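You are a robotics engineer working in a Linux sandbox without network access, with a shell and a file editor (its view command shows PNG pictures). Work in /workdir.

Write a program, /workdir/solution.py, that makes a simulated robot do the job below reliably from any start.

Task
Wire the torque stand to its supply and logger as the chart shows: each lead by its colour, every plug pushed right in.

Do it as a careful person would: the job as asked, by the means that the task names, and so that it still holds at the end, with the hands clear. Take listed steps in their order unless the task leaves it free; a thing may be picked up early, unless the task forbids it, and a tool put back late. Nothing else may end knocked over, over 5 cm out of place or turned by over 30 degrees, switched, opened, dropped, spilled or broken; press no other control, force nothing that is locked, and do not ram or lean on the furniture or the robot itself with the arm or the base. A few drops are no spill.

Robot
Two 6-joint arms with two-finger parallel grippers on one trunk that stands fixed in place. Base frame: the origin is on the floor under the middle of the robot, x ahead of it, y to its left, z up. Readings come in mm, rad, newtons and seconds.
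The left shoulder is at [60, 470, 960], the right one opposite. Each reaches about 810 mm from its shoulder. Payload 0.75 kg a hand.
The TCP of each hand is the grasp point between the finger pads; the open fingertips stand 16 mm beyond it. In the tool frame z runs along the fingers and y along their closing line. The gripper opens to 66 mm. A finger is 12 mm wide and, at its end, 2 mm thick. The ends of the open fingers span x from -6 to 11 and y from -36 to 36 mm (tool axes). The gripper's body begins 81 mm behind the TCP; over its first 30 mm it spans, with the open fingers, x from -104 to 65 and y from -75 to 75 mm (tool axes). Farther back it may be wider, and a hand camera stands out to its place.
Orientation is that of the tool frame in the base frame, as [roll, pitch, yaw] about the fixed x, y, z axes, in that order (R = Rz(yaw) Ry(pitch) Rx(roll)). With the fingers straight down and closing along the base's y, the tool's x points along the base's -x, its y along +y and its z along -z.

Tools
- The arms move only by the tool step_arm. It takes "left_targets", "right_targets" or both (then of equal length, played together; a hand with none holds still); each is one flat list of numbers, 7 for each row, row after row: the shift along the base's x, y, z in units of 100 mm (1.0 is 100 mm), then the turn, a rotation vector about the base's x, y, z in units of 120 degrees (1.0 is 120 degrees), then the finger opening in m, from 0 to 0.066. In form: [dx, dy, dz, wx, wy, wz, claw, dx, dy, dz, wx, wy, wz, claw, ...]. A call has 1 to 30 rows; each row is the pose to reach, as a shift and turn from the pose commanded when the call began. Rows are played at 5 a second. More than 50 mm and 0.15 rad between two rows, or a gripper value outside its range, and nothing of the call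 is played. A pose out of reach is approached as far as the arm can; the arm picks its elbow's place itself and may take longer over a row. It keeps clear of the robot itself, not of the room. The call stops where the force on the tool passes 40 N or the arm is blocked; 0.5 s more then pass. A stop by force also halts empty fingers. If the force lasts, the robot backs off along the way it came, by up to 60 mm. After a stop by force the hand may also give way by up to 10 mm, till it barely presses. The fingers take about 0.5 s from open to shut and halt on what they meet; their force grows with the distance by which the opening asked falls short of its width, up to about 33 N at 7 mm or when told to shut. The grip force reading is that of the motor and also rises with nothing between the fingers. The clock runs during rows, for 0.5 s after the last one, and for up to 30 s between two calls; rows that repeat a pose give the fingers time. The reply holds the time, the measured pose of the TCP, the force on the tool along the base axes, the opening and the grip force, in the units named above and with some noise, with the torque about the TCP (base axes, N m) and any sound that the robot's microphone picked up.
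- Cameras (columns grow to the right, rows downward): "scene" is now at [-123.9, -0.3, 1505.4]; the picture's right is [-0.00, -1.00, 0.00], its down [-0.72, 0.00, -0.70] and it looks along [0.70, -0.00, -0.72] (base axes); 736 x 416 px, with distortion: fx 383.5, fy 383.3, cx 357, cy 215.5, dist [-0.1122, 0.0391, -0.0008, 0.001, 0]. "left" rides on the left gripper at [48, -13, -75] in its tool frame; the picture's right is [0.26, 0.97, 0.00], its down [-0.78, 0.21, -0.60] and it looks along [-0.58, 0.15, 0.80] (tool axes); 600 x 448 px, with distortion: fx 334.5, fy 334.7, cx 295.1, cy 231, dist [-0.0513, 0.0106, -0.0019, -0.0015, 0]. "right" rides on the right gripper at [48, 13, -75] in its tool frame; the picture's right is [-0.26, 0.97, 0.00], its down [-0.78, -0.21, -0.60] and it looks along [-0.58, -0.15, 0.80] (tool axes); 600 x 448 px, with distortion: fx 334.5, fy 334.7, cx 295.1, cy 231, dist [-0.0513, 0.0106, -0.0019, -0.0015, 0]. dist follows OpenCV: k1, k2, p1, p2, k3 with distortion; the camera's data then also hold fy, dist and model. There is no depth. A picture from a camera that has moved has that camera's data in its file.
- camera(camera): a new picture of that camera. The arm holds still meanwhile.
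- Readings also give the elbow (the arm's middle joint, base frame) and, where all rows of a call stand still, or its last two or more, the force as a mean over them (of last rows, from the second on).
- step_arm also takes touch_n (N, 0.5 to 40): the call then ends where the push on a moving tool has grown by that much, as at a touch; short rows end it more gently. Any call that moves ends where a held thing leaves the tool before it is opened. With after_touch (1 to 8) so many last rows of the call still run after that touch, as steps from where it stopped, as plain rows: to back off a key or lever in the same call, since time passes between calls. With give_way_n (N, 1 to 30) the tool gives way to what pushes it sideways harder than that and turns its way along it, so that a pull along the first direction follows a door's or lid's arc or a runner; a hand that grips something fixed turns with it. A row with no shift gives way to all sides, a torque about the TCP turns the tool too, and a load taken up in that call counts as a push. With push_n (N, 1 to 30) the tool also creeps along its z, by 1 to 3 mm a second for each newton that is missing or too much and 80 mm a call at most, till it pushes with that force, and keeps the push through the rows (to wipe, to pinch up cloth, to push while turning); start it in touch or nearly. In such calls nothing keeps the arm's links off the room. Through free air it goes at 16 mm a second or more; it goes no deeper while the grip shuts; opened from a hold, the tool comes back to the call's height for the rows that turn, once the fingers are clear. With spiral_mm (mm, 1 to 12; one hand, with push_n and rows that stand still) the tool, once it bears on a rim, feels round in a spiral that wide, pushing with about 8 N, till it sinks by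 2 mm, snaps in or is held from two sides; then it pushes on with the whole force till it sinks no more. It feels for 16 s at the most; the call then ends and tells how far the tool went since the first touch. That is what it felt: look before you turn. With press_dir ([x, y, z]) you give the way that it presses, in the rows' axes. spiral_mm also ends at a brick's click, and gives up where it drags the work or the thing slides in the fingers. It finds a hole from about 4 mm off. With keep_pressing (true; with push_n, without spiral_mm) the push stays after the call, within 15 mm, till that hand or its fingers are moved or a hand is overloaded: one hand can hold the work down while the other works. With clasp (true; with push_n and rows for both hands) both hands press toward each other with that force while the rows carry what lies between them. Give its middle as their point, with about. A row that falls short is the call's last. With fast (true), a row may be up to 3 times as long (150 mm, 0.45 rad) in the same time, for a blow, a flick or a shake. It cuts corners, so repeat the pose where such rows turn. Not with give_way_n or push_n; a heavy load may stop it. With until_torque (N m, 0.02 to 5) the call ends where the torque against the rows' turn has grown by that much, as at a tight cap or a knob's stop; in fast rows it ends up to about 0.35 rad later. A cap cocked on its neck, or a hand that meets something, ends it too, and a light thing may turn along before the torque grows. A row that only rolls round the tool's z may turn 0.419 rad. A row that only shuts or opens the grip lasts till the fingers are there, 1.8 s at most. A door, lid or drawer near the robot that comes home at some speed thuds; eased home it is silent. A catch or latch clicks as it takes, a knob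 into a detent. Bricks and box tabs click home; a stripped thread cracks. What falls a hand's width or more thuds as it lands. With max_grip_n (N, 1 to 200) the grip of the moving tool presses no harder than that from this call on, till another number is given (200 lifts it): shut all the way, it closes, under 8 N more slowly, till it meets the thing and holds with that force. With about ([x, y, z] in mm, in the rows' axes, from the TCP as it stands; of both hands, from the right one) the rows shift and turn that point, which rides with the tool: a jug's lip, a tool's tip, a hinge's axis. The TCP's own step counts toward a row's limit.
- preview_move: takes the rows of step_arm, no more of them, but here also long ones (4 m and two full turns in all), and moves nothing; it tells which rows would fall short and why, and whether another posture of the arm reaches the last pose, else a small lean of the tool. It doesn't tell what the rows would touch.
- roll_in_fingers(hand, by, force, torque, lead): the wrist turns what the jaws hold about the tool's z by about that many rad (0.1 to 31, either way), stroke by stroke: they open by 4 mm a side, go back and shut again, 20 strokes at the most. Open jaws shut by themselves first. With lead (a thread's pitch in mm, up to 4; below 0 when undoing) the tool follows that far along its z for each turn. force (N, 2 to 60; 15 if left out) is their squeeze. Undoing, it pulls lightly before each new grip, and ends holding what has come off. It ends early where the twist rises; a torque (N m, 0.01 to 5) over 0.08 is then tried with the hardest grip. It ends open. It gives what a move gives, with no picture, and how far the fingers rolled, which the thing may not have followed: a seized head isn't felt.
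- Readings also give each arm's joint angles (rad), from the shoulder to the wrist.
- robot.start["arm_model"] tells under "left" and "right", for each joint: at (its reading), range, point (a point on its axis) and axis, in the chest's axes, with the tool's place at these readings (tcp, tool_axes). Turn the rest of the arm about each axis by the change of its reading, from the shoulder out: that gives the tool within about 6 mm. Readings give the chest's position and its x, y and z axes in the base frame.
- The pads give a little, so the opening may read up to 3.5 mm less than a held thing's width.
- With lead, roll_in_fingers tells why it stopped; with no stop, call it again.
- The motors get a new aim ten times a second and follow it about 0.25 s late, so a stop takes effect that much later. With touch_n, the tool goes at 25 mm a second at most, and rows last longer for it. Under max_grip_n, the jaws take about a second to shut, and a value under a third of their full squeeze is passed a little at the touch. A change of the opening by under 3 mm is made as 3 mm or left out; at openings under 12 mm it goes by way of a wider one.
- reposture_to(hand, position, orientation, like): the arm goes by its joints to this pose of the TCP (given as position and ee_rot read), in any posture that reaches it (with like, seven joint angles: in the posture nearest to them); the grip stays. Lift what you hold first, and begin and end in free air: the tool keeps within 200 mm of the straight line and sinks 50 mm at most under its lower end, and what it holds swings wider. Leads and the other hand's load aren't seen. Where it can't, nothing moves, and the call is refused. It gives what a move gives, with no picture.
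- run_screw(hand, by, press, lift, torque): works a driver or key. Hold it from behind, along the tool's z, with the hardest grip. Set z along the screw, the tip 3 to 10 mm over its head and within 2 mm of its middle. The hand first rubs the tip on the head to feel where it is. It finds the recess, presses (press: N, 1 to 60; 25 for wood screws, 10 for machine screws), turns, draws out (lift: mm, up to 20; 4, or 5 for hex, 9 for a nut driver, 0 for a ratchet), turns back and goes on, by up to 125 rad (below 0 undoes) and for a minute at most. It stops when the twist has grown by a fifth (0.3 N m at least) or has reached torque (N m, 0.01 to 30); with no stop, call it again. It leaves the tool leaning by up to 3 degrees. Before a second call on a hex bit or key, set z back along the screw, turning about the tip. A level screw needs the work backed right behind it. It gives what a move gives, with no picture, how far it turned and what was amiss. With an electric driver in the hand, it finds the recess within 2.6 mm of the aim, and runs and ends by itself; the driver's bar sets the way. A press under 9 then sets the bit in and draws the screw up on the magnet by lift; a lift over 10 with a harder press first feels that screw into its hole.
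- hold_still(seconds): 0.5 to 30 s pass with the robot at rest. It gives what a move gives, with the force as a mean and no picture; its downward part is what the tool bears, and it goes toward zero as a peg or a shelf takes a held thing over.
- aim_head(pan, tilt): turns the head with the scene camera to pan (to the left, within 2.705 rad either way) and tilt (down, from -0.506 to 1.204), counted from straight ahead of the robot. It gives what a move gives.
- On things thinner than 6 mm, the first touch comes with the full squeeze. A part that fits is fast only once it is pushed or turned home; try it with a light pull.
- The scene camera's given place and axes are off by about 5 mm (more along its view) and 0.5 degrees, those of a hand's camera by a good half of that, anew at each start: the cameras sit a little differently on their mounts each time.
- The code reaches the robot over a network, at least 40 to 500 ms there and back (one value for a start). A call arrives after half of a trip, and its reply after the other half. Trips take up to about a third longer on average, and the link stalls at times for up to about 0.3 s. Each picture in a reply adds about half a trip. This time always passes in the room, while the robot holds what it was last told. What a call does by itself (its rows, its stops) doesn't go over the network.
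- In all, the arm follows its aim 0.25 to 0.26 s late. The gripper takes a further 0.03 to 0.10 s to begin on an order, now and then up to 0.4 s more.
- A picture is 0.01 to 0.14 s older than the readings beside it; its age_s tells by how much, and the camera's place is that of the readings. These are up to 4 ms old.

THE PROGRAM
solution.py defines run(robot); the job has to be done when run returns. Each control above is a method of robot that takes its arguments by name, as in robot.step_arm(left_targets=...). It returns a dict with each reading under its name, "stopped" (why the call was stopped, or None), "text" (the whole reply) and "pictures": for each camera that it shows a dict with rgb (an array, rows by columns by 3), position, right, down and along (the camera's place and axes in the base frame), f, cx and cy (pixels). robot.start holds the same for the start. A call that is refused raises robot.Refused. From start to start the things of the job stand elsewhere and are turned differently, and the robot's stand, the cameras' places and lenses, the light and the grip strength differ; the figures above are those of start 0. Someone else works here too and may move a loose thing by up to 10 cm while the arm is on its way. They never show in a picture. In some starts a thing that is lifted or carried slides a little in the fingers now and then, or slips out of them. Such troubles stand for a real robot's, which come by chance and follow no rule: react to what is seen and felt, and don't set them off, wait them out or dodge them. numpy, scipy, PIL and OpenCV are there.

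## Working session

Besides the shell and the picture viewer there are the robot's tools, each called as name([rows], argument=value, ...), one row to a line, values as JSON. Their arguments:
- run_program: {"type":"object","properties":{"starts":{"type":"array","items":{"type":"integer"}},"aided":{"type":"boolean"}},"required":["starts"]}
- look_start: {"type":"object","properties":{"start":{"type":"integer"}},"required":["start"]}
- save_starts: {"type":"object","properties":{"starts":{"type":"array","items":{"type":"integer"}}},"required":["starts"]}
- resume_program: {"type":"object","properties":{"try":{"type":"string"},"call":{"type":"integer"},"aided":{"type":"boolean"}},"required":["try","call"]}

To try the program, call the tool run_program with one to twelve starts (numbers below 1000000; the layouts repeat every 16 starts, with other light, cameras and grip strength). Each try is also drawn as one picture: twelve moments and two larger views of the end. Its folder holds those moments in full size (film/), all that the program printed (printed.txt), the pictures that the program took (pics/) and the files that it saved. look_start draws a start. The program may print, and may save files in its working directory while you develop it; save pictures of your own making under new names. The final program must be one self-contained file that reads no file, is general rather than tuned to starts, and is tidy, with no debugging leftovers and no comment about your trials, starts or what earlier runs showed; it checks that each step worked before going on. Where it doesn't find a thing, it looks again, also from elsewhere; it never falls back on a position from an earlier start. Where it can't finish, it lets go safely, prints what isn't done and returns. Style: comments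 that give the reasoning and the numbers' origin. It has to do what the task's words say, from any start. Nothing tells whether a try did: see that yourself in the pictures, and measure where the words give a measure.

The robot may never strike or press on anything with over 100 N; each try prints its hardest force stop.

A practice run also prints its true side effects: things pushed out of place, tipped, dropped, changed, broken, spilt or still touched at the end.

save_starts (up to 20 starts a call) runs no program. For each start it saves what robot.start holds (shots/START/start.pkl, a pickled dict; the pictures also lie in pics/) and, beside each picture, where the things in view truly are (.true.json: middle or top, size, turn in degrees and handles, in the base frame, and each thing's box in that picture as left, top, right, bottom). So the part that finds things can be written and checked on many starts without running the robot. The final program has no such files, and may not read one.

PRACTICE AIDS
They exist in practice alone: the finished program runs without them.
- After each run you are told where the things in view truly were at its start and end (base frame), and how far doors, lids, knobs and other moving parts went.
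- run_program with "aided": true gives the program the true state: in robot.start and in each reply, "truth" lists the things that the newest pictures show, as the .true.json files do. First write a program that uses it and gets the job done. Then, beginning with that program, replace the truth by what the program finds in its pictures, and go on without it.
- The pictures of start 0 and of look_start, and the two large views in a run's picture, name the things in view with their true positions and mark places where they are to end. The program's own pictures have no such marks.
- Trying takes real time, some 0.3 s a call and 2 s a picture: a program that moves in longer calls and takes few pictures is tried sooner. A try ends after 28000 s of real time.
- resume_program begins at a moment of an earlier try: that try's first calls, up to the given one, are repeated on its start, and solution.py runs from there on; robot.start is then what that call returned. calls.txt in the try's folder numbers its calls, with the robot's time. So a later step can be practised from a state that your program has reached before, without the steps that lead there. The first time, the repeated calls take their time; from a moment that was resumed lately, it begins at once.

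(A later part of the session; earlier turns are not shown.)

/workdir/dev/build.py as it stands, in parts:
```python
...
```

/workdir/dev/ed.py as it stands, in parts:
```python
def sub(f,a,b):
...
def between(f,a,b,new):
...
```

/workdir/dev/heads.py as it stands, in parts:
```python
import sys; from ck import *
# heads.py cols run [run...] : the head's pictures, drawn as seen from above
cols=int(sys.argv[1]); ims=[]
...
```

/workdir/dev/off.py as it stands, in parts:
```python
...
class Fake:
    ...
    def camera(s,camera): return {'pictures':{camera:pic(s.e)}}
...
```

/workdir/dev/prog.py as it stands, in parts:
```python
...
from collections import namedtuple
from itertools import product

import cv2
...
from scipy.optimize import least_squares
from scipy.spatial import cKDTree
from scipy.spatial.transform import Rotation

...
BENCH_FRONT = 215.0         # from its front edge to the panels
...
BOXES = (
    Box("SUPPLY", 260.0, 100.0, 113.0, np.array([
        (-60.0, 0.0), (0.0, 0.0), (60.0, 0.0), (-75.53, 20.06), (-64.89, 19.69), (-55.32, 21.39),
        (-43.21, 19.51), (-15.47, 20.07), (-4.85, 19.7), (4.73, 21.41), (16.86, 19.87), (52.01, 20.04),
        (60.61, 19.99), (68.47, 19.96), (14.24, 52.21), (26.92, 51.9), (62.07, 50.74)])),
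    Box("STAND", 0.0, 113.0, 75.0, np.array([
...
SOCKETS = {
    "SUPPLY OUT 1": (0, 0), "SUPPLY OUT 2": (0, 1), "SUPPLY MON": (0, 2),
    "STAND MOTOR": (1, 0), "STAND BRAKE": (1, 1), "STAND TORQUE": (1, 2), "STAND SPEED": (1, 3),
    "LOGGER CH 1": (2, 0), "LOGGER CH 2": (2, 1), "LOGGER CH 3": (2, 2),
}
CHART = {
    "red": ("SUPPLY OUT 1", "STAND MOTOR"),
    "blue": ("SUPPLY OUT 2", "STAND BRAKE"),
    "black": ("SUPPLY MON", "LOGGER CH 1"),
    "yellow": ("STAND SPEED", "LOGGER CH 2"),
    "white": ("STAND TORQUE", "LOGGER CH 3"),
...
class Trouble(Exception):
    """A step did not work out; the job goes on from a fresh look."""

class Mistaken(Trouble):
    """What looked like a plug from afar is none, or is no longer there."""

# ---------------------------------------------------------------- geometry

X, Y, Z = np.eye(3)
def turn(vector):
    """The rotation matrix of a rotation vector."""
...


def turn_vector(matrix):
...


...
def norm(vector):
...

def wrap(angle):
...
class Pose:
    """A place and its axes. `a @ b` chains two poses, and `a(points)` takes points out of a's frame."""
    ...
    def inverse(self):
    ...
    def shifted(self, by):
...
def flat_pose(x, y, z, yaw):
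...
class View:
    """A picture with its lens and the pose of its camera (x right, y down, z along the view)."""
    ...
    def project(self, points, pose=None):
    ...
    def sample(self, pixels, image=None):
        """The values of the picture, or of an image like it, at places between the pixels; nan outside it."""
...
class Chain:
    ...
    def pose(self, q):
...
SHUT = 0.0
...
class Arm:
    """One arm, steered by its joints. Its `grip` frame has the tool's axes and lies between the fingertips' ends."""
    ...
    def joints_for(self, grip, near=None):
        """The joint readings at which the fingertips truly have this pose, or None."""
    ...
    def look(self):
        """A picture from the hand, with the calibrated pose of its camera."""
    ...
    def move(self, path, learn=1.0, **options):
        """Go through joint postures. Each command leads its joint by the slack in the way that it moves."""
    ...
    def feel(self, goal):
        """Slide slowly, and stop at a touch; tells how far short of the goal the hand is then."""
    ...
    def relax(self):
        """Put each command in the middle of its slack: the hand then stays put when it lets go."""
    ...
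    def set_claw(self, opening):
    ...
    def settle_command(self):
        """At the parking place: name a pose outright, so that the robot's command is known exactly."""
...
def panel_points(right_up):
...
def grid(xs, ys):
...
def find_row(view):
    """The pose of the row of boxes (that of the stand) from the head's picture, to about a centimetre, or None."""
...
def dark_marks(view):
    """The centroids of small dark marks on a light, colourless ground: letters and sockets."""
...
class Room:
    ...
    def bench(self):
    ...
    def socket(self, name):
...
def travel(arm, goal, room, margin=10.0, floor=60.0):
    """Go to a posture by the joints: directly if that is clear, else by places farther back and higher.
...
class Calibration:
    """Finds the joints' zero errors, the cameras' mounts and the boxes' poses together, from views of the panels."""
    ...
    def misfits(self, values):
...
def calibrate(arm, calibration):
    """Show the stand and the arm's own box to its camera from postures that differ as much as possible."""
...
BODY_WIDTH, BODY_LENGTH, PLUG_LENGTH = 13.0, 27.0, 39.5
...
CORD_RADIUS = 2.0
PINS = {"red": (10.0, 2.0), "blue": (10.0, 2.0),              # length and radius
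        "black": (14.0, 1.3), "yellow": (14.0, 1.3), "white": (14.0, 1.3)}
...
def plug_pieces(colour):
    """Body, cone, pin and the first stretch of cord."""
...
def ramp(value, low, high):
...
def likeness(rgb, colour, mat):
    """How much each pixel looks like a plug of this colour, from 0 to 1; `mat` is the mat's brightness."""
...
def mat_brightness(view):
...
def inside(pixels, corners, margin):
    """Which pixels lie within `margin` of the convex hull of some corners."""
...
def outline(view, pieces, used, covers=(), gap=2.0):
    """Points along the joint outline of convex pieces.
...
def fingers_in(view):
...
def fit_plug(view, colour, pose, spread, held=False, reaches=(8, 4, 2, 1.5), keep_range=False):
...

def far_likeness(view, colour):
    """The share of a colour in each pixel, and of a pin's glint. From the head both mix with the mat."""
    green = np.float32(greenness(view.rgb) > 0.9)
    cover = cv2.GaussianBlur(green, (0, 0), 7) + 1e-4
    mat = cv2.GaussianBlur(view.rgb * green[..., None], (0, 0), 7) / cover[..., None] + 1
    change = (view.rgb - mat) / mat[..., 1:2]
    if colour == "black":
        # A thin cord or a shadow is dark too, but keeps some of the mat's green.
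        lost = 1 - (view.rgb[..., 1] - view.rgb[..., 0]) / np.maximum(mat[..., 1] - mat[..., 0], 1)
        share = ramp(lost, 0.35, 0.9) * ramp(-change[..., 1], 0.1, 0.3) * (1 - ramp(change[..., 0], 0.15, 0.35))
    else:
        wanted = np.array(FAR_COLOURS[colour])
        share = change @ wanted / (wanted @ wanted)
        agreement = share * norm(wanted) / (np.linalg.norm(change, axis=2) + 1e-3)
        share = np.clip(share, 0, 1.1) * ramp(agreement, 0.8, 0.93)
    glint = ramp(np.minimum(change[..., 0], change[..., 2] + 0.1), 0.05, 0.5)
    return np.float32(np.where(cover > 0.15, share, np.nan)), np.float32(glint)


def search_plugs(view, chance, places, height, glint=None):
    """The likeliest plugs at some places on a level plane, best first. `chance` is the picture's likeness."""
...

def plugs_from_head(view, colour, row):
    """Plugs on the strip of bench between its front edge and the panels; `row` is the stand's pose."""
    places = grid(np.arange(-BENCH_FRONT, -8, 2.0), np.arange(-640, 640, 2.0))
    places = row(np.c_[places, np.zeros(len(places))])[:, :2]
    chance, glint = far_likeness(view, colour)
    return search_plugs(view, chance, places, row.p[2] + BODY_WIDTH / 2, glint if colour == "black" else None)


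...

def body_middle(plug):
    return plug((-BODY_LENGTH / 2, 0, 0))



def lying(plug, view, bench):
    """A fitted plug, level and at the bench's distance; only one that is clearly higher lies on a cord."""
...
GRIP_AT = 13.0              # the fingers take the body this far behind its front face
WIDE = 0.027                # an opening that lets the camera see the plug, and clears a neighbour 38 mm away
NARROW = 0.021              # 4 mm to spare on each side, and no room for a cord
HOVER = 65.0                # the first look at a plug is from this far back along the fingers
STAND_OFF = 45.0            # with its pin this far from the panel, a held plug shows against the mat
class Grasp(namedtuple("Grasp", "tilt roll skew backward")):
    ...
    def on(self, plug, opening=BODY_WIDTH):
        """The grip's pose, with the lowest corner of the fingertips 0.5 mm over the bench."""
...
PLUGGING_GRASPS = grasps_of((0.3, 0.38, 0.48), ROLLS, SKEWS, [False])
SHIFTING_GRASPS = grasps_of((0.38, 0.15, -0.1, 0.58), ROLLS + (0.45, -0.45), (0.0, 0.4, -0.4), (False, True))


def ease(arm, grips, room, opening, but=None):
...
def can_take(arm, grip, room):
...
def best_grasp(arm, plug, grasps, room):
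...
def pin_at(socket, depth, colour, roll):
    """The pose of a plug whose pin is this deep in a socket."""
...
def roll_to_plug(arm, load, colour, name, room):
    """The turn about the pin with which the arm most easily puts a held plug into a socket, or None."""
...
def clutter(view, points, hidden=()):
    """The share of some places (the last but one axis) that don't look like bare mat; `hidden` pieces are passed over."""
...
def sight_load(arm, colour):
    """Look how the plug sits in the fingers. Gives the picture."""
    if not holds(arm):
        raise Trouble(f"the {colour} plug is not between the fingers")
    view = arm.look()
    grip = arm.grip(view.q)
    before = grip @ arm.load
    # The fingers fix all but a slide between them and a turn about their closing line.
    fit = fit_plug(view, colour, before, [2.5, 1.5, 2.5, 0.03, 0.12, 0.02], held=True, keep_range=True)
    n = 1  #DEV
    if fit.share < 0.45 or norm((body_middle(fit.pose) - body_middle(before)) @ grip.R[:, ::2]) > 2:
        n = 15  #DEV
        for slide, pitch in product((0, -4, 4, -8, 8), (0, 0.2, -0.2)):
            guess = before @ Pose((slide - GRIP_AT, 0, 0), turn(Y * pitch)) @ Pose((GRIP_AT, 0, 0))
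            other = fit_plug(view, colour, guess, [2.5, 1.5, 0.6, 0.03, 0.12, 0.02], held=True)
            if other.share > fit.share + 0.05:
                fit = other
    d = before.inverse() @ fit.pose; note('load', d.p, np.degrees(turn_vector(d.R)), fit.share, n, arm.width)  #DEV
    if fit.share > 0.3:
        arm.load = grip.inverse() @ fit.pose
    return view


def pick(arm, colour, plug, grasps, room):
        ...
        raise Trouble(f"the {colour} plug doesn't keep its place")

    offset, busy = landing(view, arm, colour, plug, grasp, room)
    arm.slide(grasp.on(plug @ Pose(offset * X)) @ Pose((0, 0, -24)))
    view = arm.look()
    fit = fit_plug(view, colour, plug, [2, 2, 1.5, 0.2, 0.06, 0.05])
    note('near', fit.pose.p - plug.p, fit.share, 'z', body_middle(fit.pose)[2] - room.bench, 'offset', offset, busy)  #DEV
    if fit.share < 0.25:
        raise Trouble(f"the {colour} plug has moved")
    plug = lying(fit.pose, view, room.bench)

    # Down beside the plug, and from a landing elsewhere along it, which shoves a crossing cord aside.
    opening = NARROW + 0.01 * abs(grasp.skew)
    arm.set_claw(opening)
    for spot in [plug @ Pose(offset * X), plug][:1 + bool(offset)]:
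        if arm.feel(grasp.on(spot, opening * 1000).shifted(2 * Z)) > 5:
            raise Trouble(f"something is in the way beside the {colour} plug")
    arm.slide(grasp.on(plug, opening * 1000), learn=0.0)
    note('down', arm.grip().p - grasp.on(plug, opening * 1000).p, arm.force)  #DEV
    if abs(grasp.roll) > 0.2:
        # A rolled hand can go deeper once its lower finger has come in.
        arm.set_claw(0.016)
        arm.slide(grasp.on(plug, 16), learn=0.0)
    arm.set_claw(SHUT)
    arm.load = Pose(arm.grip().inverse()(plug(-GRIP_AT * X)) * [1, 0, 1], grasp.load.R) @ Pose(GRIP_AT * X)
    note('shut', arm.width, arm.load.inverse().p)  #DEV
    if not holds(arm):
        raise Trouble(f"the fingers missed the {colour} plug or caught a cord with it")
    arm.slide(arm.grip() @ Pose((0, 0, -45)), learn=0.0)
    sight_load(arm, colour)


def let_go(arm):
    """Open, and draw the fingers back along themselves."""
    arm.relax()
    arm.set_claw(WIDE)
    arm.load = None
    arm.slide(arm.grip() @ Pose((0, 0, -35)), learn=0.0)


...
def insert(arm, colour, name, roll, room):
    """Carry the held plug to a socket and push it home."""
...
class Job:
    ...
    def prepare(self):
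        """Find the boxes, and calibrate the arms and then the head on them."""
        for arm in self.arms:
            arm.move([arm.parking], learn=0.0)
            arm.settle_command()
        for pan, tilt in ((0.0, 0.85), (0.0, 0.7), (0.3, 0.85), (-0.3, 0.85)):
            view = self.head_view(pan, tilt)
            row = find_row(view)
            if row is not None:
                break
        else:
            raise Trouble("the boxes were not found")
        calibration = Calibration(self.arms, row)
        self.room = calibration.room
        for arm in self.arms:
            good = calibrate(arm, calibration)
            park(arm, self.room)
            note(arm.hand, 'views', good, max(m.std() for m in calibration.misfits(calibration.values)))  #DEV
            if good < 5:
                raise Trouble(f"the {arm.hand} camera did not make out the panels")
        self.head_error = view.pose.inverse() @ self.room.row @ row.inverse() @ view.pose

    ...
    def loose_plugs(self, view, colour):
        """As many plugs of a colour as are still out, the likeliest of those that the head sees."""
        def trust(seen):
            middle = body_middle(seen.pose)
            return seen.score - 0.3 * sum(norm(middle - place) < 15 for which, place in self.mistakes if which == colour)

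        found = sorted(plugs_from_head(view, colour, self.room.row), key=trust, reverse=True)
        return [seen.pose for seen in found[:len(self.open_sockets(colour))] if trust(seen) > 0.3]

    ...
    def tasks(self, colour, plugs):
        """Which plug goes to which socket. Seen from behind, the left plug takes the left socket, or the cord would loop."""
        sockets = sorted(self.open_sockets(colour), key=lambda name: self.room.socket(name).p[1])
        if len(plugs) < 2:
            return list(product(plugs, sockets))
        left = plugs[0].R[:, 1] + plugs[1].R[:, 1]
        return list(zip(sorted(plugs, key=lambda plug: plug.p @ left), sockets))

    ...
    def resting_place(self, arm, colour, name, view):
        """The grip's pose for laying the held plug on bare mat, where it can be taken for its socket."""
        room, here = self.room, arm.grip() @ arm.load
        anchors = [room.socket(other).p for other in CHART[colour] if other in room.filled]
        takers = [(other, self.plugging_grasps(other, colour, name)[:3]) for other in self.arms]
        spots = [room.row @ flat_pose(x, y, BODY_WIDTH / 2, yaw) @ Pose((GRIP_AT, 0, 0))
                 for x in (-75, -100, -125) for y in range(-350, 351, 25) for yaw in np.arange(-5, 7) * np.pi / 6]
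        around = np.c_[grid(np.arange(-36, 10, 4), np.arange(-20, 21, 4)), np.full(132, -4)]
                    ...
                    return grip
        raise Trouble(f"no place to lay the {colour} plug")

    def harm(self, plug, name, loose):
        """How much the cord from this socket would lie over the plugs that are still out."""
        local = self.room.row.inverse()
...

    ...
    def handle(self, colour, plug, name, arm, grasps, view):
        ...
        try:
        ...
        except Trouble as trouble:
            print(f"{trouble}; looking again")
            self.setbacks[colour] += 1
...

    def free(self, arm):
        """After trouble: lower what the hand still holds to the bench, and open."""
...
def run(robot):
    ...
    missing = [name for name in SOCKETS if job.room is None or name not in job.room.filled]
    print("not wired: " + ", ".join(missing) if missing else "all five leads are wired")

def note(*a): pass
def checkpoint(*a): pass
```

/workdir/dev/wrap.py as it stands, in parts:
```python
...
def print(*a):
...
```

```bash
cd /workdir; cat > src/85_hand.py <<'E'


# ---------------------------------------------------------------- taking and laying down a plug

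HELD_WIDTH = 11.8           # what the opening reads on a plug's body, the pads giving a little


def holds(arm):
    return arm.claw == SHUT and abs(arm.width - HELD_WIDTH) < 1.5


def covering(view, colour, plug, length):
    """The colours of the other cords that lie on the first `length` mm of a plug."""
    spots = [(x, side * (2.5 if x > -BODY_LENGTH else 1.2), 4.0 if x > -BODY_LENGTH else 1.0)
             for x in np.arange(-length, 0, 1.5) for side in (-1, 0, 1)]
    rgb, mat = np.nan_to_num(view.sample(view.project(plug(spots)))), mat_brightness(view)
    foreign = likeness(rgb, colour, mat) < 0.3
    # Only what is far darker than the mat counts as black here, as the fingers shade the plug.
    return [other for other in CHART
            if np.sum(foreign & (likeness(rgb, other, mat / 2 if other == "black" else mat) > 0.7)) >= 6]


def landing(view, arm, colour, plug, grasp, room):
    """How far along a plug from the grip the fingers can come down without meeting a cord.

    One picture doesn't tell how high a cord is, so all of the fingers' last 32 mm of way has to look free.
    """
    own = [plug(piece) for piece in plug_pieces(colour)] + fingers_in(view)
    swept = np.array(list(product((-5, 0, 5), (-14, -11, -8, -4, 0, 4, 8, 11, 14), np.arange(-32, 0, 5))))
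    offsets = np.array([0, 6, -6, 12, -12, 18, -18, 24, -24, 30, -30])
    busy = clutter(view, np.array([grasp.on(plug @ Pose(offset * X))(swept) for offset in offsets]), own)
    note('landing', busy)  #DEV
    # Coming from the pin's side shoves a cord to the rear, where it does no harm.
    order = offsets[np.argsort(busy + 0.0006 * np.abs(offsets) + 0.02 * (offsets < 0))]
    return next((offset for offset in order if can_take(arm, grasp.on(plug @ Pose(offset * X)), room)), 0)


def sight_load(arm, colour):
    """Look how the plug sits in the fingers. Gives the picture."""
    if not holds(arm):
        raise Trouble(f"the {colour} plug is not between the fingers")
    view = arm.look()
    grip = arm.grip(view.q)
    before = grip @ arm.load
    # The outline tells distance and pitch badly, so both stay as they were unless the plug has clearly slid.
    fit = fit_plug(view, colour, before, [2.5, 1.5, 2.5, 0.03, 0.01, 0.02], held=True, keep_range=True)
    moved = norm((body_middle(fit.pose) - body_middle(before)) @ grip.R[:, ::2])
    first = fit  #DEV
    if moved > 2 or fit.share < (0.3 if colour == "black" else 0.55):
        slid = max((fit_plug(view, colour, before @ Pose((slide - GRIP_AT, 0, 0), turn(Y * pitch)) @ Pose(GRIP_AT * X),
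                             [2.5, 1.5, 0.6, 0.03, 0.1, 0.02], held=True)
                    for slide, pitch in product((0, -4, 4, -8, 8), (0, 0.2, -0.2, 0.4, -0.4))), key=lambda fit: fit.share)
        note('slid?', fit.share, slid.share, (before.inverse() @ slid.pose).p, np.degrees(turn_vector(before.R.T @ slid.pose.R)))  #DEV
        if slid.share > fit.share + 0.12:
            fit = slid
    d = before.inverse() @ fit.pose; note('load', d.p, np.degrees(turn_vector(d.R)), fit.share, 'SLID' * (fit is not first), arm.width)  #DEV
    if fit.share > 0.25:
        arm.load = grip.inverse() @ fit.pose
    return view


def hover_over(arm, grip, room):
    hover = grip @ Pose((0, 0, -HOVER))
    travel(arm, arm.joints_for(hover), room, 3, 40 if norm(hover.p - arm.grip().p) < 50 else 60)
    return arm.look()


def inspect(arm, plug, grasps, room):
    """Hover over a loose plug and correct its pose. Gives the picture and the best of the grasps."""
    arm.claw = WIDE
    for _ in range(3):
        grasp = best_grasp(arm, plug.pose, grasps, room)
        if grasp is None:
            raise Trouble(f"the {arm.hand} hand can't get at the {plug.colour} plug")
        view = hover_over(arm, grasp.on(plug.pose), room)
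        found = plug_from_hand(view, plug.colour, body_middle(plug.pose), 30, room.bench)
        if found is None:
            plug.doubt += 0.3
            raise Trouble(f"no {plug.colour} plug where one was seen")
        change, plug.pose = plug.pose.inverse() @ found, found
        note('hover', change.p, np.degrees(change.yaw), tuple(grasp))  #DEV
        if norm(change.p) < 15 and abs(change.yaw) < 0.25 and can_take(arm, grasp.on(found), room):
            return view, grasp
    raise Trouble(f"the {plug.colour} plug doesn't keep its place")


def pick(arm, colour, plug, grasp, view, room):
    """Take up the plug that the hand hovers over."""
    offset = landing(view, arm, colour, plug, grasp, room)
    arm.slide(grasp.on(plug @ Pose(offset * X)) @ Pose((0, 0, -24)))
    view = arm.look()
    fit = fit_lying(view, colour, plug, 2)
    note('near', fit.pose.p - plug.p, fit.share, 'z', body_middle(fit.pose)[2] - room.bench, 'offset', offset)  #DEV
    if fit.share < 0.15:
        raise Trouble(f"the {colour} plug has moved")
    plug = lying(fit.pose, view, room.bench)

    # Down beside the plug, and from a landing elsewhere along it, which shoves a crossing cord aside.
    opening = NARROW + 0.01 * abs(grasp.skew)
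    arm.set_claw(opening)
    for spot in [plug @ Pose(offset * X), plug][:1 + bool(offset)]:
        if arm.feel(grasp.on(spot, opening * 1000).shifted(2 * Z)) > 5:
            raise Trouble(f"something is in the way beside the {colour} plug")
    arm.slide(grasp.on(plug, opening * 1000), learn=0.0)
    note('down', arm.grip().p - grasp.on(plug, opening * 1000).p, arm.force)  #DEV
    if abs(grasp.roll) > 0.2:
        # A rolled hand can go deeper once its lower finger has come in.
        arm.set_claw(0.016)
        arm.slide(grasp.on(plug, 16), learn=0.0)
    shut_on(arm, colour, plug, grasp)
    down = arm.grip()
    arm.slide(down @ Pose((0, 0, -45)), learn=0.0)
    view = sight_load(arm, colour)
    if covering(view, colour, arm.grip(view.q) @ arm.load, 22):
        arm.feel(down)
        let_go(arm)
        raise Trouble(f"a cord came up with the {colour} plug")


def shut_on(arm, colour, plug, grasp):
    arm.set_claw(SHUT)
    note('shut', arm.width)  #DEV
    if not holds(arm):
        raise Trouble(f"the fingers missed the {colour} plug or caught a cord with it")
    arm.load = Pose(arm.grip().inverse()(plug(-GRIP_AT * X)) * [1, 0, 1], grasp.load.R) @ Pose(GRIP_AT * X)


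def let_go(arm):
    """Open, and draw the fingers back along themselves."""
    arm.relax()
    arm.set_claw(WIDE)
    arm.load = None
    arm.slide(arm.grip() @ Pose((0, 0, -35)), learn=0.0)


def put_down(arm, grip, room):
    travel(arm, arm.joints_for(grip @ Pose((0, 0, -HOVER))), room, 3)
    arm.slide(grip @ Pose((0, 0, -22)))
    arm.feel(grip)
    let_go(arm)


def draw_cord(arm, colour, spot, grasp, pull, room):
    """Pinch a cord where the grip of a plug at `spot` would be, and draw it over the bench."""
    arm.claw = WIDE
    spot = cord_from_hand(hover_over(arm, grasp.on(spot), room), colour, spot, room.bench)
    grip = grasp.on(spot, WIDE * 1000)
    if not can_take(arm, grip, room):
        raise Trouble(f"the {arm.hand} hand can't get at the {colour} cord")
    arm.slide(grip @ Pose((0, 0, -24)))
    arm.feel(grip.shifted(Z))
    arm.set_claw(SHUT)
    note('cord', arm.width)  #DEV
    # Lifted on the way, it comes over other cords and over the bench's edge. A cord that is stuck stops the hand.
    for part, lift in ((0.1, 25), (0.5, 50), (1.0, 8)):
        if arm.feel(grip.shifted(part * pull + lift * Z)) > 8:
            break
    let_go(arm)


# ---------------------------------------------------------------- plugging in


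def panel_shift(view, name, room, hidden=()):
    """How far the marks round a socket lie from where the calibration has them."""
    box = SOCKETS[name][0]
    local = room.boxes[box].inverse()
    known = panel_points(BOXES[box].marks)
    known = known[np.abs(known[:, 1] - local(room.socket(name).p)[1]) < 45]
    # A mark that the plug covers in part has a false middle.
    for piece in hidden:
        known = known[~inside(view.project(room.boxes[box](known)), view.project(piece), 12)]
    marks = dark_marks(view)
    if not len(marks) or not len(known):
        return np.zeros(3)
    eye, rays = local(view.pose.p), view.rays(marks) @ local.R.T
    seen = eye - rays * (eye[0] / np.maximum(rays[:, :1], 1e-3))
    distance, index = cKDTree(seen).query(known)
    shifts = (seen[index] - known)[distance < 3]
    note('marks', *shifts[:, 1:])  #DEV
    return room.boxes[box].R @ np.median(shifts, 0) if len(shifts) else np.zeros(3)


class Insertion:
    """A held plug and its socket. Places are the pin tip's, in the socket's frame: depth, left and up."""

    def __init__(self, arm, colour, name, roll, room):
        self.arm, self.colour, self.name, self.roll, self.room = arm, colour, name, roll, room
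        self.socket, self.pin = room.socket(name), PINS[colour][0]

    def grip(self, *place):
        return pin_at(self.socket @ Pose(place), 0, self.colour, self.roll) @ self.arm.load.inverse()

    @property
    def tip(self):
        return (self.socket.inverse() @ self.arm.grip() @ self.arm.load)(self.pin * X)

    def press(self, force, aside, sideways=0.0):
        done = self.arm.press(self.grip(self.tip[0], *aside), self.socket.p, self.socket.R @ (force * X + sideways))
        note('press', force, self.tip, self.arm.force, self.arm.width)  #DEV
        return done and holds(self.arm)

    def touch(self, aside):
        """Set the pin lightly against the panel, in short steps that teach the arm its slack. Gives the depth."""
        for depth in (-5, -2.5, -0.5, 1.5):
            self.arm.slide(self.grip(depth, *aside), learn=1.5 * (depth < -2))
            note('step', depth, self.tip, self.arm.force)  #DEV
        for _ in range(4):
            before = self.tip[0]
            if not self.press(8, aside) or self.tip[0] < before + 0.4 or self.tip[0] > 3 > norm(aside):
                break
        return self.tip[0]

    def back_off(self, depth):
        self.arm.relax()
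        self.arm.slide(self.arm.grip().shifted((depth - self.tip[0]) * self.socket.R[:, 0]), learn=0.0)

    def line_up(self):
        """Look at plug and socket together, and feel the panel beside the socket."""
        arm, beside = self.arm, (-6.0 * self.arm.side, 0.0)
        arm.slide(self.grip(-22, *beside))
        arm.slide(self.grip(-11, *beside))
        view = sight_load(arm, self.colour)
        hidden = [(arm.grip(view.q) @ arm.load)(piece) for piece in plug_pieces(self.colour)[:3]]
        self.socket = self.room.socket(self.name).shifted(panel_shift(view, self.name, self.room, hidden))
        # The camera tells the ray to the pin well, but not how far along it the pin is; the touch does.
        error = self.touch(beside) - 0.2
        note('RANGE', error)  #DEV
        ray = arm.load(self.pin * X) - (arm.tips.inverse() @ arm.mount).p
        arm.load = arm.load.shifted(-ray * error / (ray @ arm.load.R[:, 0]))

    def push_home(self, aside):
        """Push harder step by step, and no more than the socket needs. Tells whether the pin went in."""
        self.arm.sounds, sideways = "", np.zeros(3)
        for force in (12, 15, 18, 21, 24, 27, 30, 32, 34):
            home = "snap" in self.arm.sounds
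            went_on = self.press(force, aside, sideways)
            off = self.tip - np.r_[0, aside]
            # A pin that is still on the rim gains nothing from more force; it would only turn in the fingers.
            if home or not went_on or norm(off[1:]) > 3.5 or (force >= 15 and off[0] < 1.4):
                break
            sideways += (0.3 * self.arm.force @ self.socket.R - off) * [0, 1, 1]
        return "snap" in self.arm.sounds or self.tip[0] > self.pin - 3

    def run(self):
        travel(self.arm, self.arm.joints_for(self.grip(-STAND_OFF, 0, 0)), self.room, 3)
        for _ in range(2):
            sight_load(self.arm, self.colour)
            self.line_up()
            # Where the hole may be. Its height is the less sure, and a miss rules out a millimetre round it.
            places = grid(np.arange(-2, 2.1, 0.25), np.arange(-4, 4.1, 0.25))
            chance = 1 / (1 + (places[:, 0] / 0.7) ** 2 + (places[:, 1] / 1.3) ** 2) ** 2
            covered = np.linalg.norm(places[:, None] - places, axis=2) < 1.0
            for _ in range(6):
                self.back_off(-8)
                aside = places[(covered @ chance).argmax()]
                depth, tried = self.touch(aside), self.tip[1:]
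                if depth > 0.7 and self.push_home(tried if depth > 1.5 else aside):
                    return
                note('MISS', aside, tried)  #DEV
                chance *= 0.05 + ramp(np.linalg.norm(places - tried, axis=1), 0.8, 1.6)
                if self.tip[0] > 3 or not holds(self.arm):
                    break
            self.back_off(-32)
        raise Trouble(f"the {self.colour} plug doesn't go into {self.name}")


def seated_plug(view, colour, name, room):
    """The pose of the plug in a socket and the gap between its body and the panel, or None if there is none."""
    home = pin_at(room.socket(name), PINS[colour][0], colour, 0.0)
    fits = [fit_plug(view, colour, home @ Pose(-gap * X, turn(X * roll)), [2, 0.5, 0.5, 0.2, 0.04, 0.04], reaches=(5, 3, 2, 1.5))
            for gap in (0, 3, 6, 9) for roll in (0.0, 0.4)]
    fit = max(fits, key=lambda fit: fit.share)
    body = view.sample(view.project(fit.pose([(x, 0, 3) for x in range(-36, -8, 2)])))
    shown = np.mean(likeness(np.nan_to_num(body), colour, mat_brightness(view)))
    note('seat', name, -home.inverse()(fit.pose.p)[0], fit.share, shown)  #DEV
    # A white body hardly stands out from the panel, so its colour counts as well as its outline.
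    return (fit.pose, -home.inverse()(fit.pose.p)[0]) if fit.share > 0.12 and fit.share + shown > 0.9 else None
E
cat > src/75_cords.py <<'E'


# ---------------------------------------------------------------- seeing cords


def cord_from_head(view, colour, row):
    """The places on the bench where the head sees a lead, and the lengths of the short steps between them."""
    places = row(np.c_[STRIP, np.full(len(STRIP), CORD_RADIUS)])[STRIP[:, 0] > 8 - BENCH_FRONT]
    places = places[view.sample(view.project(places), far_likeness(view, colour, cord=True)[0]) > 0.3][::2]
    tree = cKDTree(places)
    # A step may bridge another cord or plug that lies on this one.
    return places, tree.sparse_distance_matrix(tree, 18.0).tocsr()


def along_cord(places, steps, start):
    """How far each place is from the one nearest to `start`, along the cord; -1 where there is no way."""
    lengths = dijkstra(steps, indices=np.linalg.norm(places[:, :2] - start[:2], axis=1).argmin())
    return np.where(np.isfinite(lengths), lengths, -1.0)


def cord_spot(middle, direction, bench):
    """The pose of a plug whose grip would be at this place of a cord."""
    return flat_pose(*middle[:2], bench + BODY_WIDTH / 2, np.arctan2(direction[1], direction[0])) @ Pose(GRIP_AT * X)


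def cord_from_hand(view, colour, spot, bench):
    """The spot on a cord nearest to where the head saw it."""
    aim = spot(-GRIP_AT * X)
    places = grid(*[np.arange(-36, 37, 1.0)] * 2) + aim[:2]
    chance = view.sample(view.project(np.c_[places, np.full(len(places), bench + CORD_RADIUS)]), near_likeness(view, colour))
    places = places[chance > 0.6]
    if len(places) < 40:
        raise Trouble(f"no {colour} cord where one was seen")
    near = places[np.linalg.norm(places - places[np.linalg.norm(places - aim[:2], axis=1).argmin()], axis=1) < 11]
    direction = np.linalg.svd(near - near.mean(0), full_matrices=False)[2][0]
    return cord_spot(near.mean(0), direction if direction @ spot.R[:2, 0] > 0 else -direction, bench)
E
cat > src/90_job.py <<'E'


# ---------------------------------------------------------------- the job

CORD_REACH = {colour: 520.0 if colour == "black" else 380.0 for colour in CHART}     # the cords' lengths less 60 mm
HEAD_POSES = ((0.0, 0.85), (0.25, 1.0), (-0.25, 1.0), (0.0, 0.7))                     # pan and tilt
MOST_STEPS = 50             # five for each plug


class LoosePlug:
    """A plug that the head sees, with what the hands have learnt of it while it lay there."""

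    def __init__(self, colour, seen):
        self.colour, self.seen, self.pose = colour, seen, seen
        self.doubt = 0.0            # that it is a plug at all
        self.setbacks = 0


class Job:
    def __init__(self, robot):
        self.robot = robot
        self.arms = [Arm(robot, hand) for hand in ("left", "right")]
        self.room = None
        self.head_error = Pose()
        self.known = []                             # every LoosePlug so far
        self.setbacks = dict.fromkeys(CHART, 0.0)
        self.pinched = []                           # where cords were drawn at

    def head_view(self, pan, tilt):
        self.robot.aim_head(pan=pan, tilt=tilt)
        view = View(self.robot.camera(camera="scene")["pictures"]["scene"])
        view.pose = view.pose @ self.head_error
        return view

    def prepare(self):
        """Find the boxes, and calibrate the arms and then the head on them."""
        for arm in self.arms:
            arm.move([arm.parking], learn=0.0)
            arm.settle_command()
        for pan, tilt in HEAD_POSES:
            view = self.head_view(pan, tilt)
            row = find_row(view)
            if row is not None:
                break
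        else:
            raise Trouble("the boxes were not found")
        calibration = Calibration(self.arms, row)
        self.room = calibration.room
        for arm in self.arms:
            good = calibrate(arm, calibration)
            park(arm, self.room)
            note(arm.hand, 'views', good, max(m.std() for m in calibration.misfits(calibration.values)))  #DEV
            if good < 5:
                raise Trouble(f"the {arm.hand} camera did not make out the panels")
        self.head_error = view.pose.inverse() @ self.room.row @ row.inverse() @ view.pose

    # ---- what there is to do

    def open_sockets(self, colour):
        return [name for name in CHART[colour] if name not in self.room.filled]

    def anchors(self, colour):
        """Where the cord leaves those of a lead's plugs that are in."""
        return [self.room.socket(name)(-PLUG_LENGTH * X) for name in CHART[colour] if name in self.room.filled]

    def loose_plugs(self, view, colour):
        """As many plugs of a colour as are still out, the likeliest of those that the head sees."""
        found = []
        for seen in plugs_from_head(view, colour, self.room):
            same = [plug for plug in self.known if plug.colour == colour and abs(wrap(plug.seen.yaw - seen.pose.yaw)) < 0.3
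                    and norm(body_middle(plug.seen) - body_middle(seen.pose)) < 7]
            if not same:
                self.known.append(LoosePlug(colour, seen.pose))
            plug = (same or self.known)[-1]
            found.append((seen.score - plug.doubt, plug))
        found.sort(key=lambda pair: -pair[0])
        return [plug for trust, plug in found[:len(self.open_sockets(colour))] if trust > 0.3]

    def tasks(self, colour, plugs):
        """Which plug goes to which socket. Seen from behind, the left plug takes the left socket, or the cord would loop."""
        sockets = sorted(self.open_sockets(colour), key=lambda name: self.room.socket(name).p[1])
        if len(plugs) < 2:
            return list(product(plugs, sockets))
        left = plugs[0].pose.R[:, 1] + plugs[1].pose.R[:, 1]
        return list(zip(sorted(plugs, key=lambda plug: plug.pose.p @ left), sockets))

    def plugging_grasps(self, arm, colour, name):
        fitting = {grasp.tilt: roll_to_plug(arm, grasp.load, colour, name, self.room) is not None
                   for grasp in PLUGGING_GRASPS if not grasp.roll and not grasp.skew}
        return [grasp for grasp in PLUGGING_GRASPS if fitting[grasp.tilt]]

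    def way(self, plug, name):
        """The cost and the arm of the best way to get on with a plug, or None. If need be, it is only shifted at first."""
        for shifting in (False, True):
            ways = []
            for arm in self.arms:
                grasps = SHIFTING_GRASPS if shifting else self.plugging_grasps(arm, plug.colour, name)
                grasp = best_grasp(arm, plug.pose, grasps, self.room)
                if grasp:
                    ways.append((shifting + grasp.cost + norm(self.room.socket(name).p - arm.chain.points[1]) / 1000, arm))
            if ways:
                return min(ways, key=lambda way: way[0])
        return None

    def harm(self, plug, name, loose):
        """How much the cord from this socket would lie over the plugs that are still out."""
        local = self.room.row.inverse()
        own, other = (local(self.room.socket(which).p)[1] for which in sorted(CHART[plug.colour], key=lambda which: which != name))
        # It leaves the plug straight and then bends toward its other end. Near the panel it is in the air, which is worst.
        cord = np.array([(-20 - 13 * i, own + np.sign(other - own) * 0.4 * i * i) for i in range(12)])
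        middles = [local(body_middle(other.pose))[:2] for plugs in loose.values() for other in plugs if other is not plug]
        return sum(((1 - ramp(np.linalg.norm(cord - middle, axis=1), 20, 55)) * np.linspace(1.5, 0.5, 12)).max()
                   for middle in middles)

    def options(self, view):
        """All that could be done next, each as its cost, its lead and a function that does it."""
        loose = {colour: self.loose_plugs(view, colour) for colour in CHART if self.open_sockets(colour)}
        for colour, plugs in loose.items():
            for plug, name in self.tasks(colour, plugs):
                way = self.way(plug, name)
                where = self.room.row.inverse()(body_middle(plug.pose))
                note(' ', colour, where[:2], '%.0f' % np.degrees(plug.pose.yaw), name, way and '%.2f %s' % (way[0], way[1].hand), self.harm(plug, name, loose), plug.setbacks)  #DEV
                if way:
                    # A plug near the bench's edge could be swept off, and a lead once begun is best finished.
                    haste = ramp(-where[0], BENCH_FRONT - 70, BENCH_FRONT - 20) + 0.5 * len(self.anchors(colour))
                    cost = self.harm(plug, name, loose) + 0.3 * way[0] - haste + 2 * plug.setbacks
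                    yield cost, colour, partial(self.handle, way[1], plug, name, view)
                if not way or plug.setbacks > 1:
                    yield 4.5, colour, partial(self.fetch, colour, view, plug, plugs)
            if len(plugs) < len(self.open_sockets(colour)):
                yield 5.0, colour, partial(self.fetch, colour, view, None, plugs)

    # ---- doing it

    def resting_place(self, arm, colour, name, view):
        """The grip's pose for laying the held plug on bare mat, where it can be taken for its socket."""
        room, here = self.room, arm.grip() @ arm.load
        takers = [(other, self.plugging_grasps(other, colour, name)[:3]) for other in self.arms]
        spots = [room.row @ flat_pose(x, y, BODY_WIDTH / 2, yaw) @ Pose((GRIP_AT, 0, 0))
                 for x in (-75, -100, -125) for y in range(-350, 351, 25) for yaw in np.arange(-5, 7) * np.pi / 6]
        around = np.c_[grid(np.arange(-36, 10, 4), np.arange(-20, 21, 4)), np.full(132, -4)]
        busy = clutter(view, np.array([spot(around) for spot in spots]))
        # The cord is stiff: drawn along it follows, but pushed back it shoves its loop about.
        costs = [15 * share + norm(spot.p - here.p) / 400 + abs(wrap(spot.yaw - here.yaw)) / 4
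                 + max(0, (here.p - spot.p) @ here.R[:, 0]) / 100 + norm(spot.p - room.socket(name).p) / 600
                 for spot, share in zip(spots, busy)]
        for i in np.argsort(costs):
            if all(norm(spots[i].p - anchor) < CORD_REACH[colour] for anchor in self.anchors(colour)):
                grip = spots[i].shifted(Z) @ arm.load.inverse()
                # The cord may turn the plug a little once it is let go.
                if can_take(arm, grip, room) and any(
                        all(best_grasp(other, spots[i] @ flat_pose(0, 0, 0, more), grasps, room) for more in (-0.2, 0.2))
                        for other, grasps in takers):
                    note('rest at', room.row.inverse()(spots[i].p), np.degrees(spots[i].yaw), busy[i])  #DEV
                    return grip
        raise Trouble(f"no place to lay the {colour} plug")

    def handle(self, arm, plug, name, bench_view):
        """Take a plug to its socket, or else to a place from where that can be done."""
        colour, room = plug.colour, self.room
        note('==', colour, arm.hand, name, room.row.inverse()(body_middle(plug.pose)), np.degrees(plug.pose.yaw))  #DEV
        plug.setbacks += 1
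        view, grasp = inspect(arm, plug, self.plugging_grasps(arm, colour, name) + SHIFTING_GRASPS, room)
        # A loose lead that lies on this plug would be carried off with it, so that one gets its turn first.
        if plug.setbacks == 1 and any(self.open_sockets(other) for other in covering(view, colour, plug.pose, 55)):
            raise Trouble(f"another lead lies on the {colour} plug")
        pick(arm, colour, plug.pose, grasp, view, room)
        checkpoint(self, 'held')  #DEV
        roll = roll_to_plug(arm, arm.load, colour, name, room)
        if roll is not None:
            try:
                Insertion(arm, colour, name, roll, room).run()
                room.filled[name] = colour
                let_go(arm)
                return self.check(arm, name)
            except Trouble as trouble:
                if not holds(arm):
                    raise
                print(f"{trouble}; laying it down again")
        self.setbacks[colour] += 0.1
        put_down(arm, self.resting_place(arm, colour, name, bench_view), room)

    def check(self, arm, name):
        """See from above that a plug is right in, and push it again if it isn't. One that is gone counts as loose."""
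        colour, room = self.room.filled.pop(name), self.room
        grasp = PLUGGING_GRASPS[0]
        for _ in range(3):
            found = seated_plug(arm.look(), colour, name, room)
            if found is None:
                raise Trouble(f"no {colour} plug in {name}")
            room.filled[name] = colour
            # A seated plug may sag in its socket, which makes the gap read up to 2 mm.
            if found[1] < 2.8:
                return
            roll = roll_to_plug(arm, grasp.load, colour, name, room) or 0.0
            plug = pin_at(room.socket(name), PINS[colour][0] - found[1], colour, roll)
            arm.slide(plug @ grasp.load.inverse() @ Pose((0, 0, -20)))
            arm.feel(plug @ grasp.load.inverse())
            shut_on(arm, colour, plug, grasp)
            insertion = Insertion(arm, colour, name, roll, room)
            insertion.push_home(insertion.tip[1:])
            let_go(arm)
        raise Trouble(f"the {colour} plug doesn't go right into {name}")

    def review(self, name):
        """Go and check a plug once more, as work on its neighbours may have pulled at it."""
        colour, load = self.room.filled[name], PLUGGING_GRASPS[0].load
        for arm in sorted(self.arms, key=lambda arm: norm(self.room.socket(name).p - arm.chain.points[1])):
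            roll = roll_to_plug(arm, load, colour, name, self.room)
            if roll is not None:
                self.park(other for other in self.arms if other is not arm)
                grip = pin_at(self.room.socket(name), PINS[colour][0], colour, roll) @ load.inverse()
                travel(arm, arm.joints_for(grip @ Pose((0, 0, -40))), self.room, 3)
                return self.check(arm, name)

    def fetch(self, colour, view, plug, seen):
        """Draw a plug that is hidden or hemmed in out into the open by its cord."""
        room = self.room
        self.setbacks[colour] += 0.3
        places, steps = cord_from_head(view, colour, room.row)
        if len(places) < 10:
            raise Trouble(f"the {colour} lead is not to be seen")
        ends = self.anchors(colour) + [other.pose.p for other in seen if other is not plug]
        from_other = along_cord(places, steps, ends[0] if ends else places[steps.getnnz(1).argmax()])
        from_lost = along_cord(places, steps, plug.pose.p if plug else places[from_other.argmax()])
        tried = sum(60.0 * (np.linalg.norm(places - place, axis=1) < 25) for place in self.pinched)
        headings = np.array([turn(Z * yaw)[:, 0] for yaw in np.arange(12) * np.pi / 6])
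        for i in np.argsort(from_lost + tried)[::6]:
            here, near = places[i], np.linalg.norm(places - places[i], axis=1) < 14
            if from_lost[i] < (PLUG_LENGTH + 8 if plug else 10) or any(norm(here - end) < 80 for end in self.anchors(colour)):
                continue
            direction = (from_lost[near] - from_lost[near].mean()) @ (places[near] - here)
            spot = cord_spot(here, -direction, room.bench)
            # Away from the lost end and toward the middle of the free strip, but no farther than a plugged end allows.
            goals = here + 85 * headings
            merit = -headings @ spot.R[:, 0] - ramp(np.abs(room.row.inverse()(goals)[:, 0] + 130), 30, 80) * 2
            merit -= sum(2 * (np.linalg.norm(goals - end, axis=1) > max(from_other[i], norm(here - end)))
                         for end in self.anchors(colour))
            for k in np.argsort(-merit)[:np.sum(merit > 0.2)]:
                for arm in sorted(self.arms, key=lambda arm: norm(here - arm.chain.points[1])):
                    grasp = next((grasp for grasp in CORD_GRASPS if all(
                        can_take(arm, grasp.on(spot).shifted(part * (goals[k] - here)), room) for part in (0, 0.5, 1))), None)
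                    if grasp:
                        note('== fetch', colour, arm.hand, room.row.inverse()(here), from_lost[i], room.row.inverse()(goals[k]))  #DEV
                        self.pinched.append(here)
                        return draw_cord(arm, colour, spot, grasp, goals[k] - here, room)
        raise Trouble(f"no hold on the {colour} cord")

    def park(self, arms):
        """Empty the hands and take them out of the way. What is still held is first lowered to the bench."""
        for arm in arms:
            for _ in range(3):
                try:
                    if arm.load is not None and holds(arm):
                        above = (arm.grip() @ arm.load)(-GRIP_AT * X)[2] - self.room.bench - BODY_WIDTH / 2
                        arm.feel(arm.grip().shifted(-Z * above))
                    if arm.claw < WIDE:
                        let_go(arm)
                    if np.abs(arm.q - arm.parking).max() > 0.1:
                        park(arm, self.room)
                    break
                except Trouble as trouble:
                    print(f"{trouble}; trying again")
                    arm.load = None

    def attempt(self, step):
        try:
            step()
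        except Trouble as trouble:
            print(f"{trouble}; looking again")
            return False
        return True

    def work(self):
        failures = 0
        for _ in range(MOST_STEPS):
            checkpoint(self, 'loop')  #DEV
            if len(self.room.filled) < len(SOCKETS):
                options = self.options(self.head_view(*HEAD_POSES[failures % len(HEAD_POSES)]))
                _, colour, step = min(options, key=lambda option: option[0] + self.setbacks[option[1]])
                if not self.attempt(step):
                    self.setbacks[colour] += 0.4
                    failures += 1
            elif all([self.attempt(partial(self.review, name)) for name in SOCKETS]):
                break
            self.park(self.arms)
        self.park(self.arms)


def run(robot):
    job = Job(robot)
    try:
        job.prepare()
        job.work()
    except (Trouble, robot.Refused) as trouble:
        print(trouble)
    missing = [name for name in SOCKETS if job.room is None or name not in job.room.filled]
    print("not wired: " + ", ".join(missing) if missing else "all five leads are wired")
E
cat > /tmp/e.py <<'E'
from ed import *
sub('10_head',"from itertools import product\n","from functools import partial\nfrom itertools import product\n")
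sub('10_head',"from scipy.spatial import cKDTree\n","from scipy.sparse.csgraph import dijkstra\nfrom scipy.spatial import cKDTree\n")
between('10_head',"\n\n\n\nclass Mistaken",None,"\n\n")
sub('70_plugs',"def far_likeness(view, colour):","def far_likeness(view, colour, cord=False):")
sub('70_plugs',"""        share = ramp(lost, 0.35, 0.9) * ramp(-change[..., 1], 0.1, 0.3) * (1 - ramp(change[..., 0], 0.15, 0.35))""",
"""        share = ramp(lost + 0.2 * cord, 0.35, 0.9) * ramp(-change[..., 1], 0.1, 0.3) * (1 - ramp(change[..., 0], 0.15, 0.35))""")
between('70_plugs',"def plugs_from_head(","def body_middle(",'''STRIP = grid(np.arange(-BENCH_FRONT, -8, 2.0), np.arange(-640, 640, 2.0))      # from the bench's edge to the panels


def plugs_from_head(view, colour, room):
    """The plugs of a colour that lie before the panels."""
    chance, glint = far_likeness(view, colour)
    for name in CHART[colour]:
        if name in room.filled:
            corners = view.project(room.socket(name)(np.vstack(plug_pieces(colour)[:2])))
            cv2.fillConvexPoly(chance, np.int32(cv2.convexHull(np.float32(corners)) + 0.5), 0.0)
    places = room.row(np.c_[STRIP, np.zeros(len(STRIP))])[:, :2]
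    return search_plugs(view, chance, places, room.bench + BODY_WIDTH / 2, glint if colour == "black" else None)


def near_likeness(view, colour):
    """A hand picture's likeness to a colour. What the fingers hide is unknown; they go on as a fan out of the picture."""
    chance = np.float32(likeness(view.rgb, colour, mat_brightness(view)))
    for piece in fingers_in(view):
        corners = view.project(piece)
        cv2.fillConvexPoly(chance, np.int32(cv2.convexHull(np.float32(
            np.vstack([corners, 4 * corners[4:] - 3 * corners[:4].mean(0)])))), np.nan)
    return chance


def fit_lying(view, colour, pose, error):
    """Fit a plug on the bench. Black merges with its own shadow, so its outline says nothing of its height."""
    return fit_plug(view, colour, pose, [error, error, 0.6 * error, 0.2, 0.01 if colour == "black" else 0.06, 0.035 * error],
                    reaches=(12, 8, 4, 2, 1.5)[error < 3:], keep_range=colour == "black")


def plug_from_hand(view, colour, near, radius, bench):
    """The pose of the plug nearest to a place, or None if there is none within some distance."""
    places = grid(*[np.arange(-radius, radius + 1, 1.75)] * 2)
    places = places[np.linalg.norm(places, axis=1) <= radius] + near[:2]
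    found = []
    for seen in search_plugs(view, near_likeness(view, colour), places, bench + BODY_WIDTH / 2)[:3]:
        fit = fit_lying(view, colour, seen.pose, 4)
        if seen.score > 0.55 and fit.share > 0.15 and seen.score + fit.share > 1.15:
            found.append(lying(fit.pose, view, bench))
    return min(found, key=lambda plug: norm(body_middle(plug)[:2] - near[:2]), default=None)


''')
sub('70_plugs',"(-BODY_LENGTH / 2, 0, 0))\n\n\n\n","(-BODY_LENGTH / 2, 0, 0))\n\n\n")
sub('80_plan',"(0.0, 0.4, -0.4), (False, True))\n","(0.0, 0.4, -0.4), (False, True))\nCORD_GRASPS = [grasp for grasp in SHIFTING_GRASPS if abs(grasp.roll) < 0.2 and not grasp.skew]\n")
E
cat dev/ed.py; cd dev; PYTHONPATH=$PYTHONPATH:. python3 /tmp/e.py; cd ..; python3 dev/build.py dev; python3 -c "import sys; sys.path.insert(0,'dev'); import prog"
```

```text
def sub(f,a,b):
    f='/workdir/'+f; s=open(f).read(); assert a in s,(f,a); open(f,'w').write(s.replace(a,b))
def between(f,a,b,new):
    f='/workdir/'+f; s=open(f).read(); i=s.index(a); j=s.index(b,i) if b else len(s); open(f,'w').write(s[:i]+new+s[j:])Traceback (most recent call last):
  File "/tmp/e.py", line 2, in <module>
    sub('10_head',"from itertools import product\n","from functools import partial\nfrom itertools import product\n")
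    ~~~^^^^^^^^^^^^^^^^^^^^^^^^^^^^^^^^^^^^^^^^^^^^^^^^^^^^^^^^^^^^^^^^^^^^^^^^^^^^^^^^^^^^^^^^^^^^^^^^^^^^^^^^^^^^^^
  File "/workdir/dev/ed.py", line 2, in sub
    f='/workdir/'+f; s=open(f).read(); assert a in s,(f,a); open(f,'w').write(s.replace(a,b))
                       ~~~~^^^
FileNotFoundError: [Errno 2] No such file or directory: '/workdir/10_head'
```

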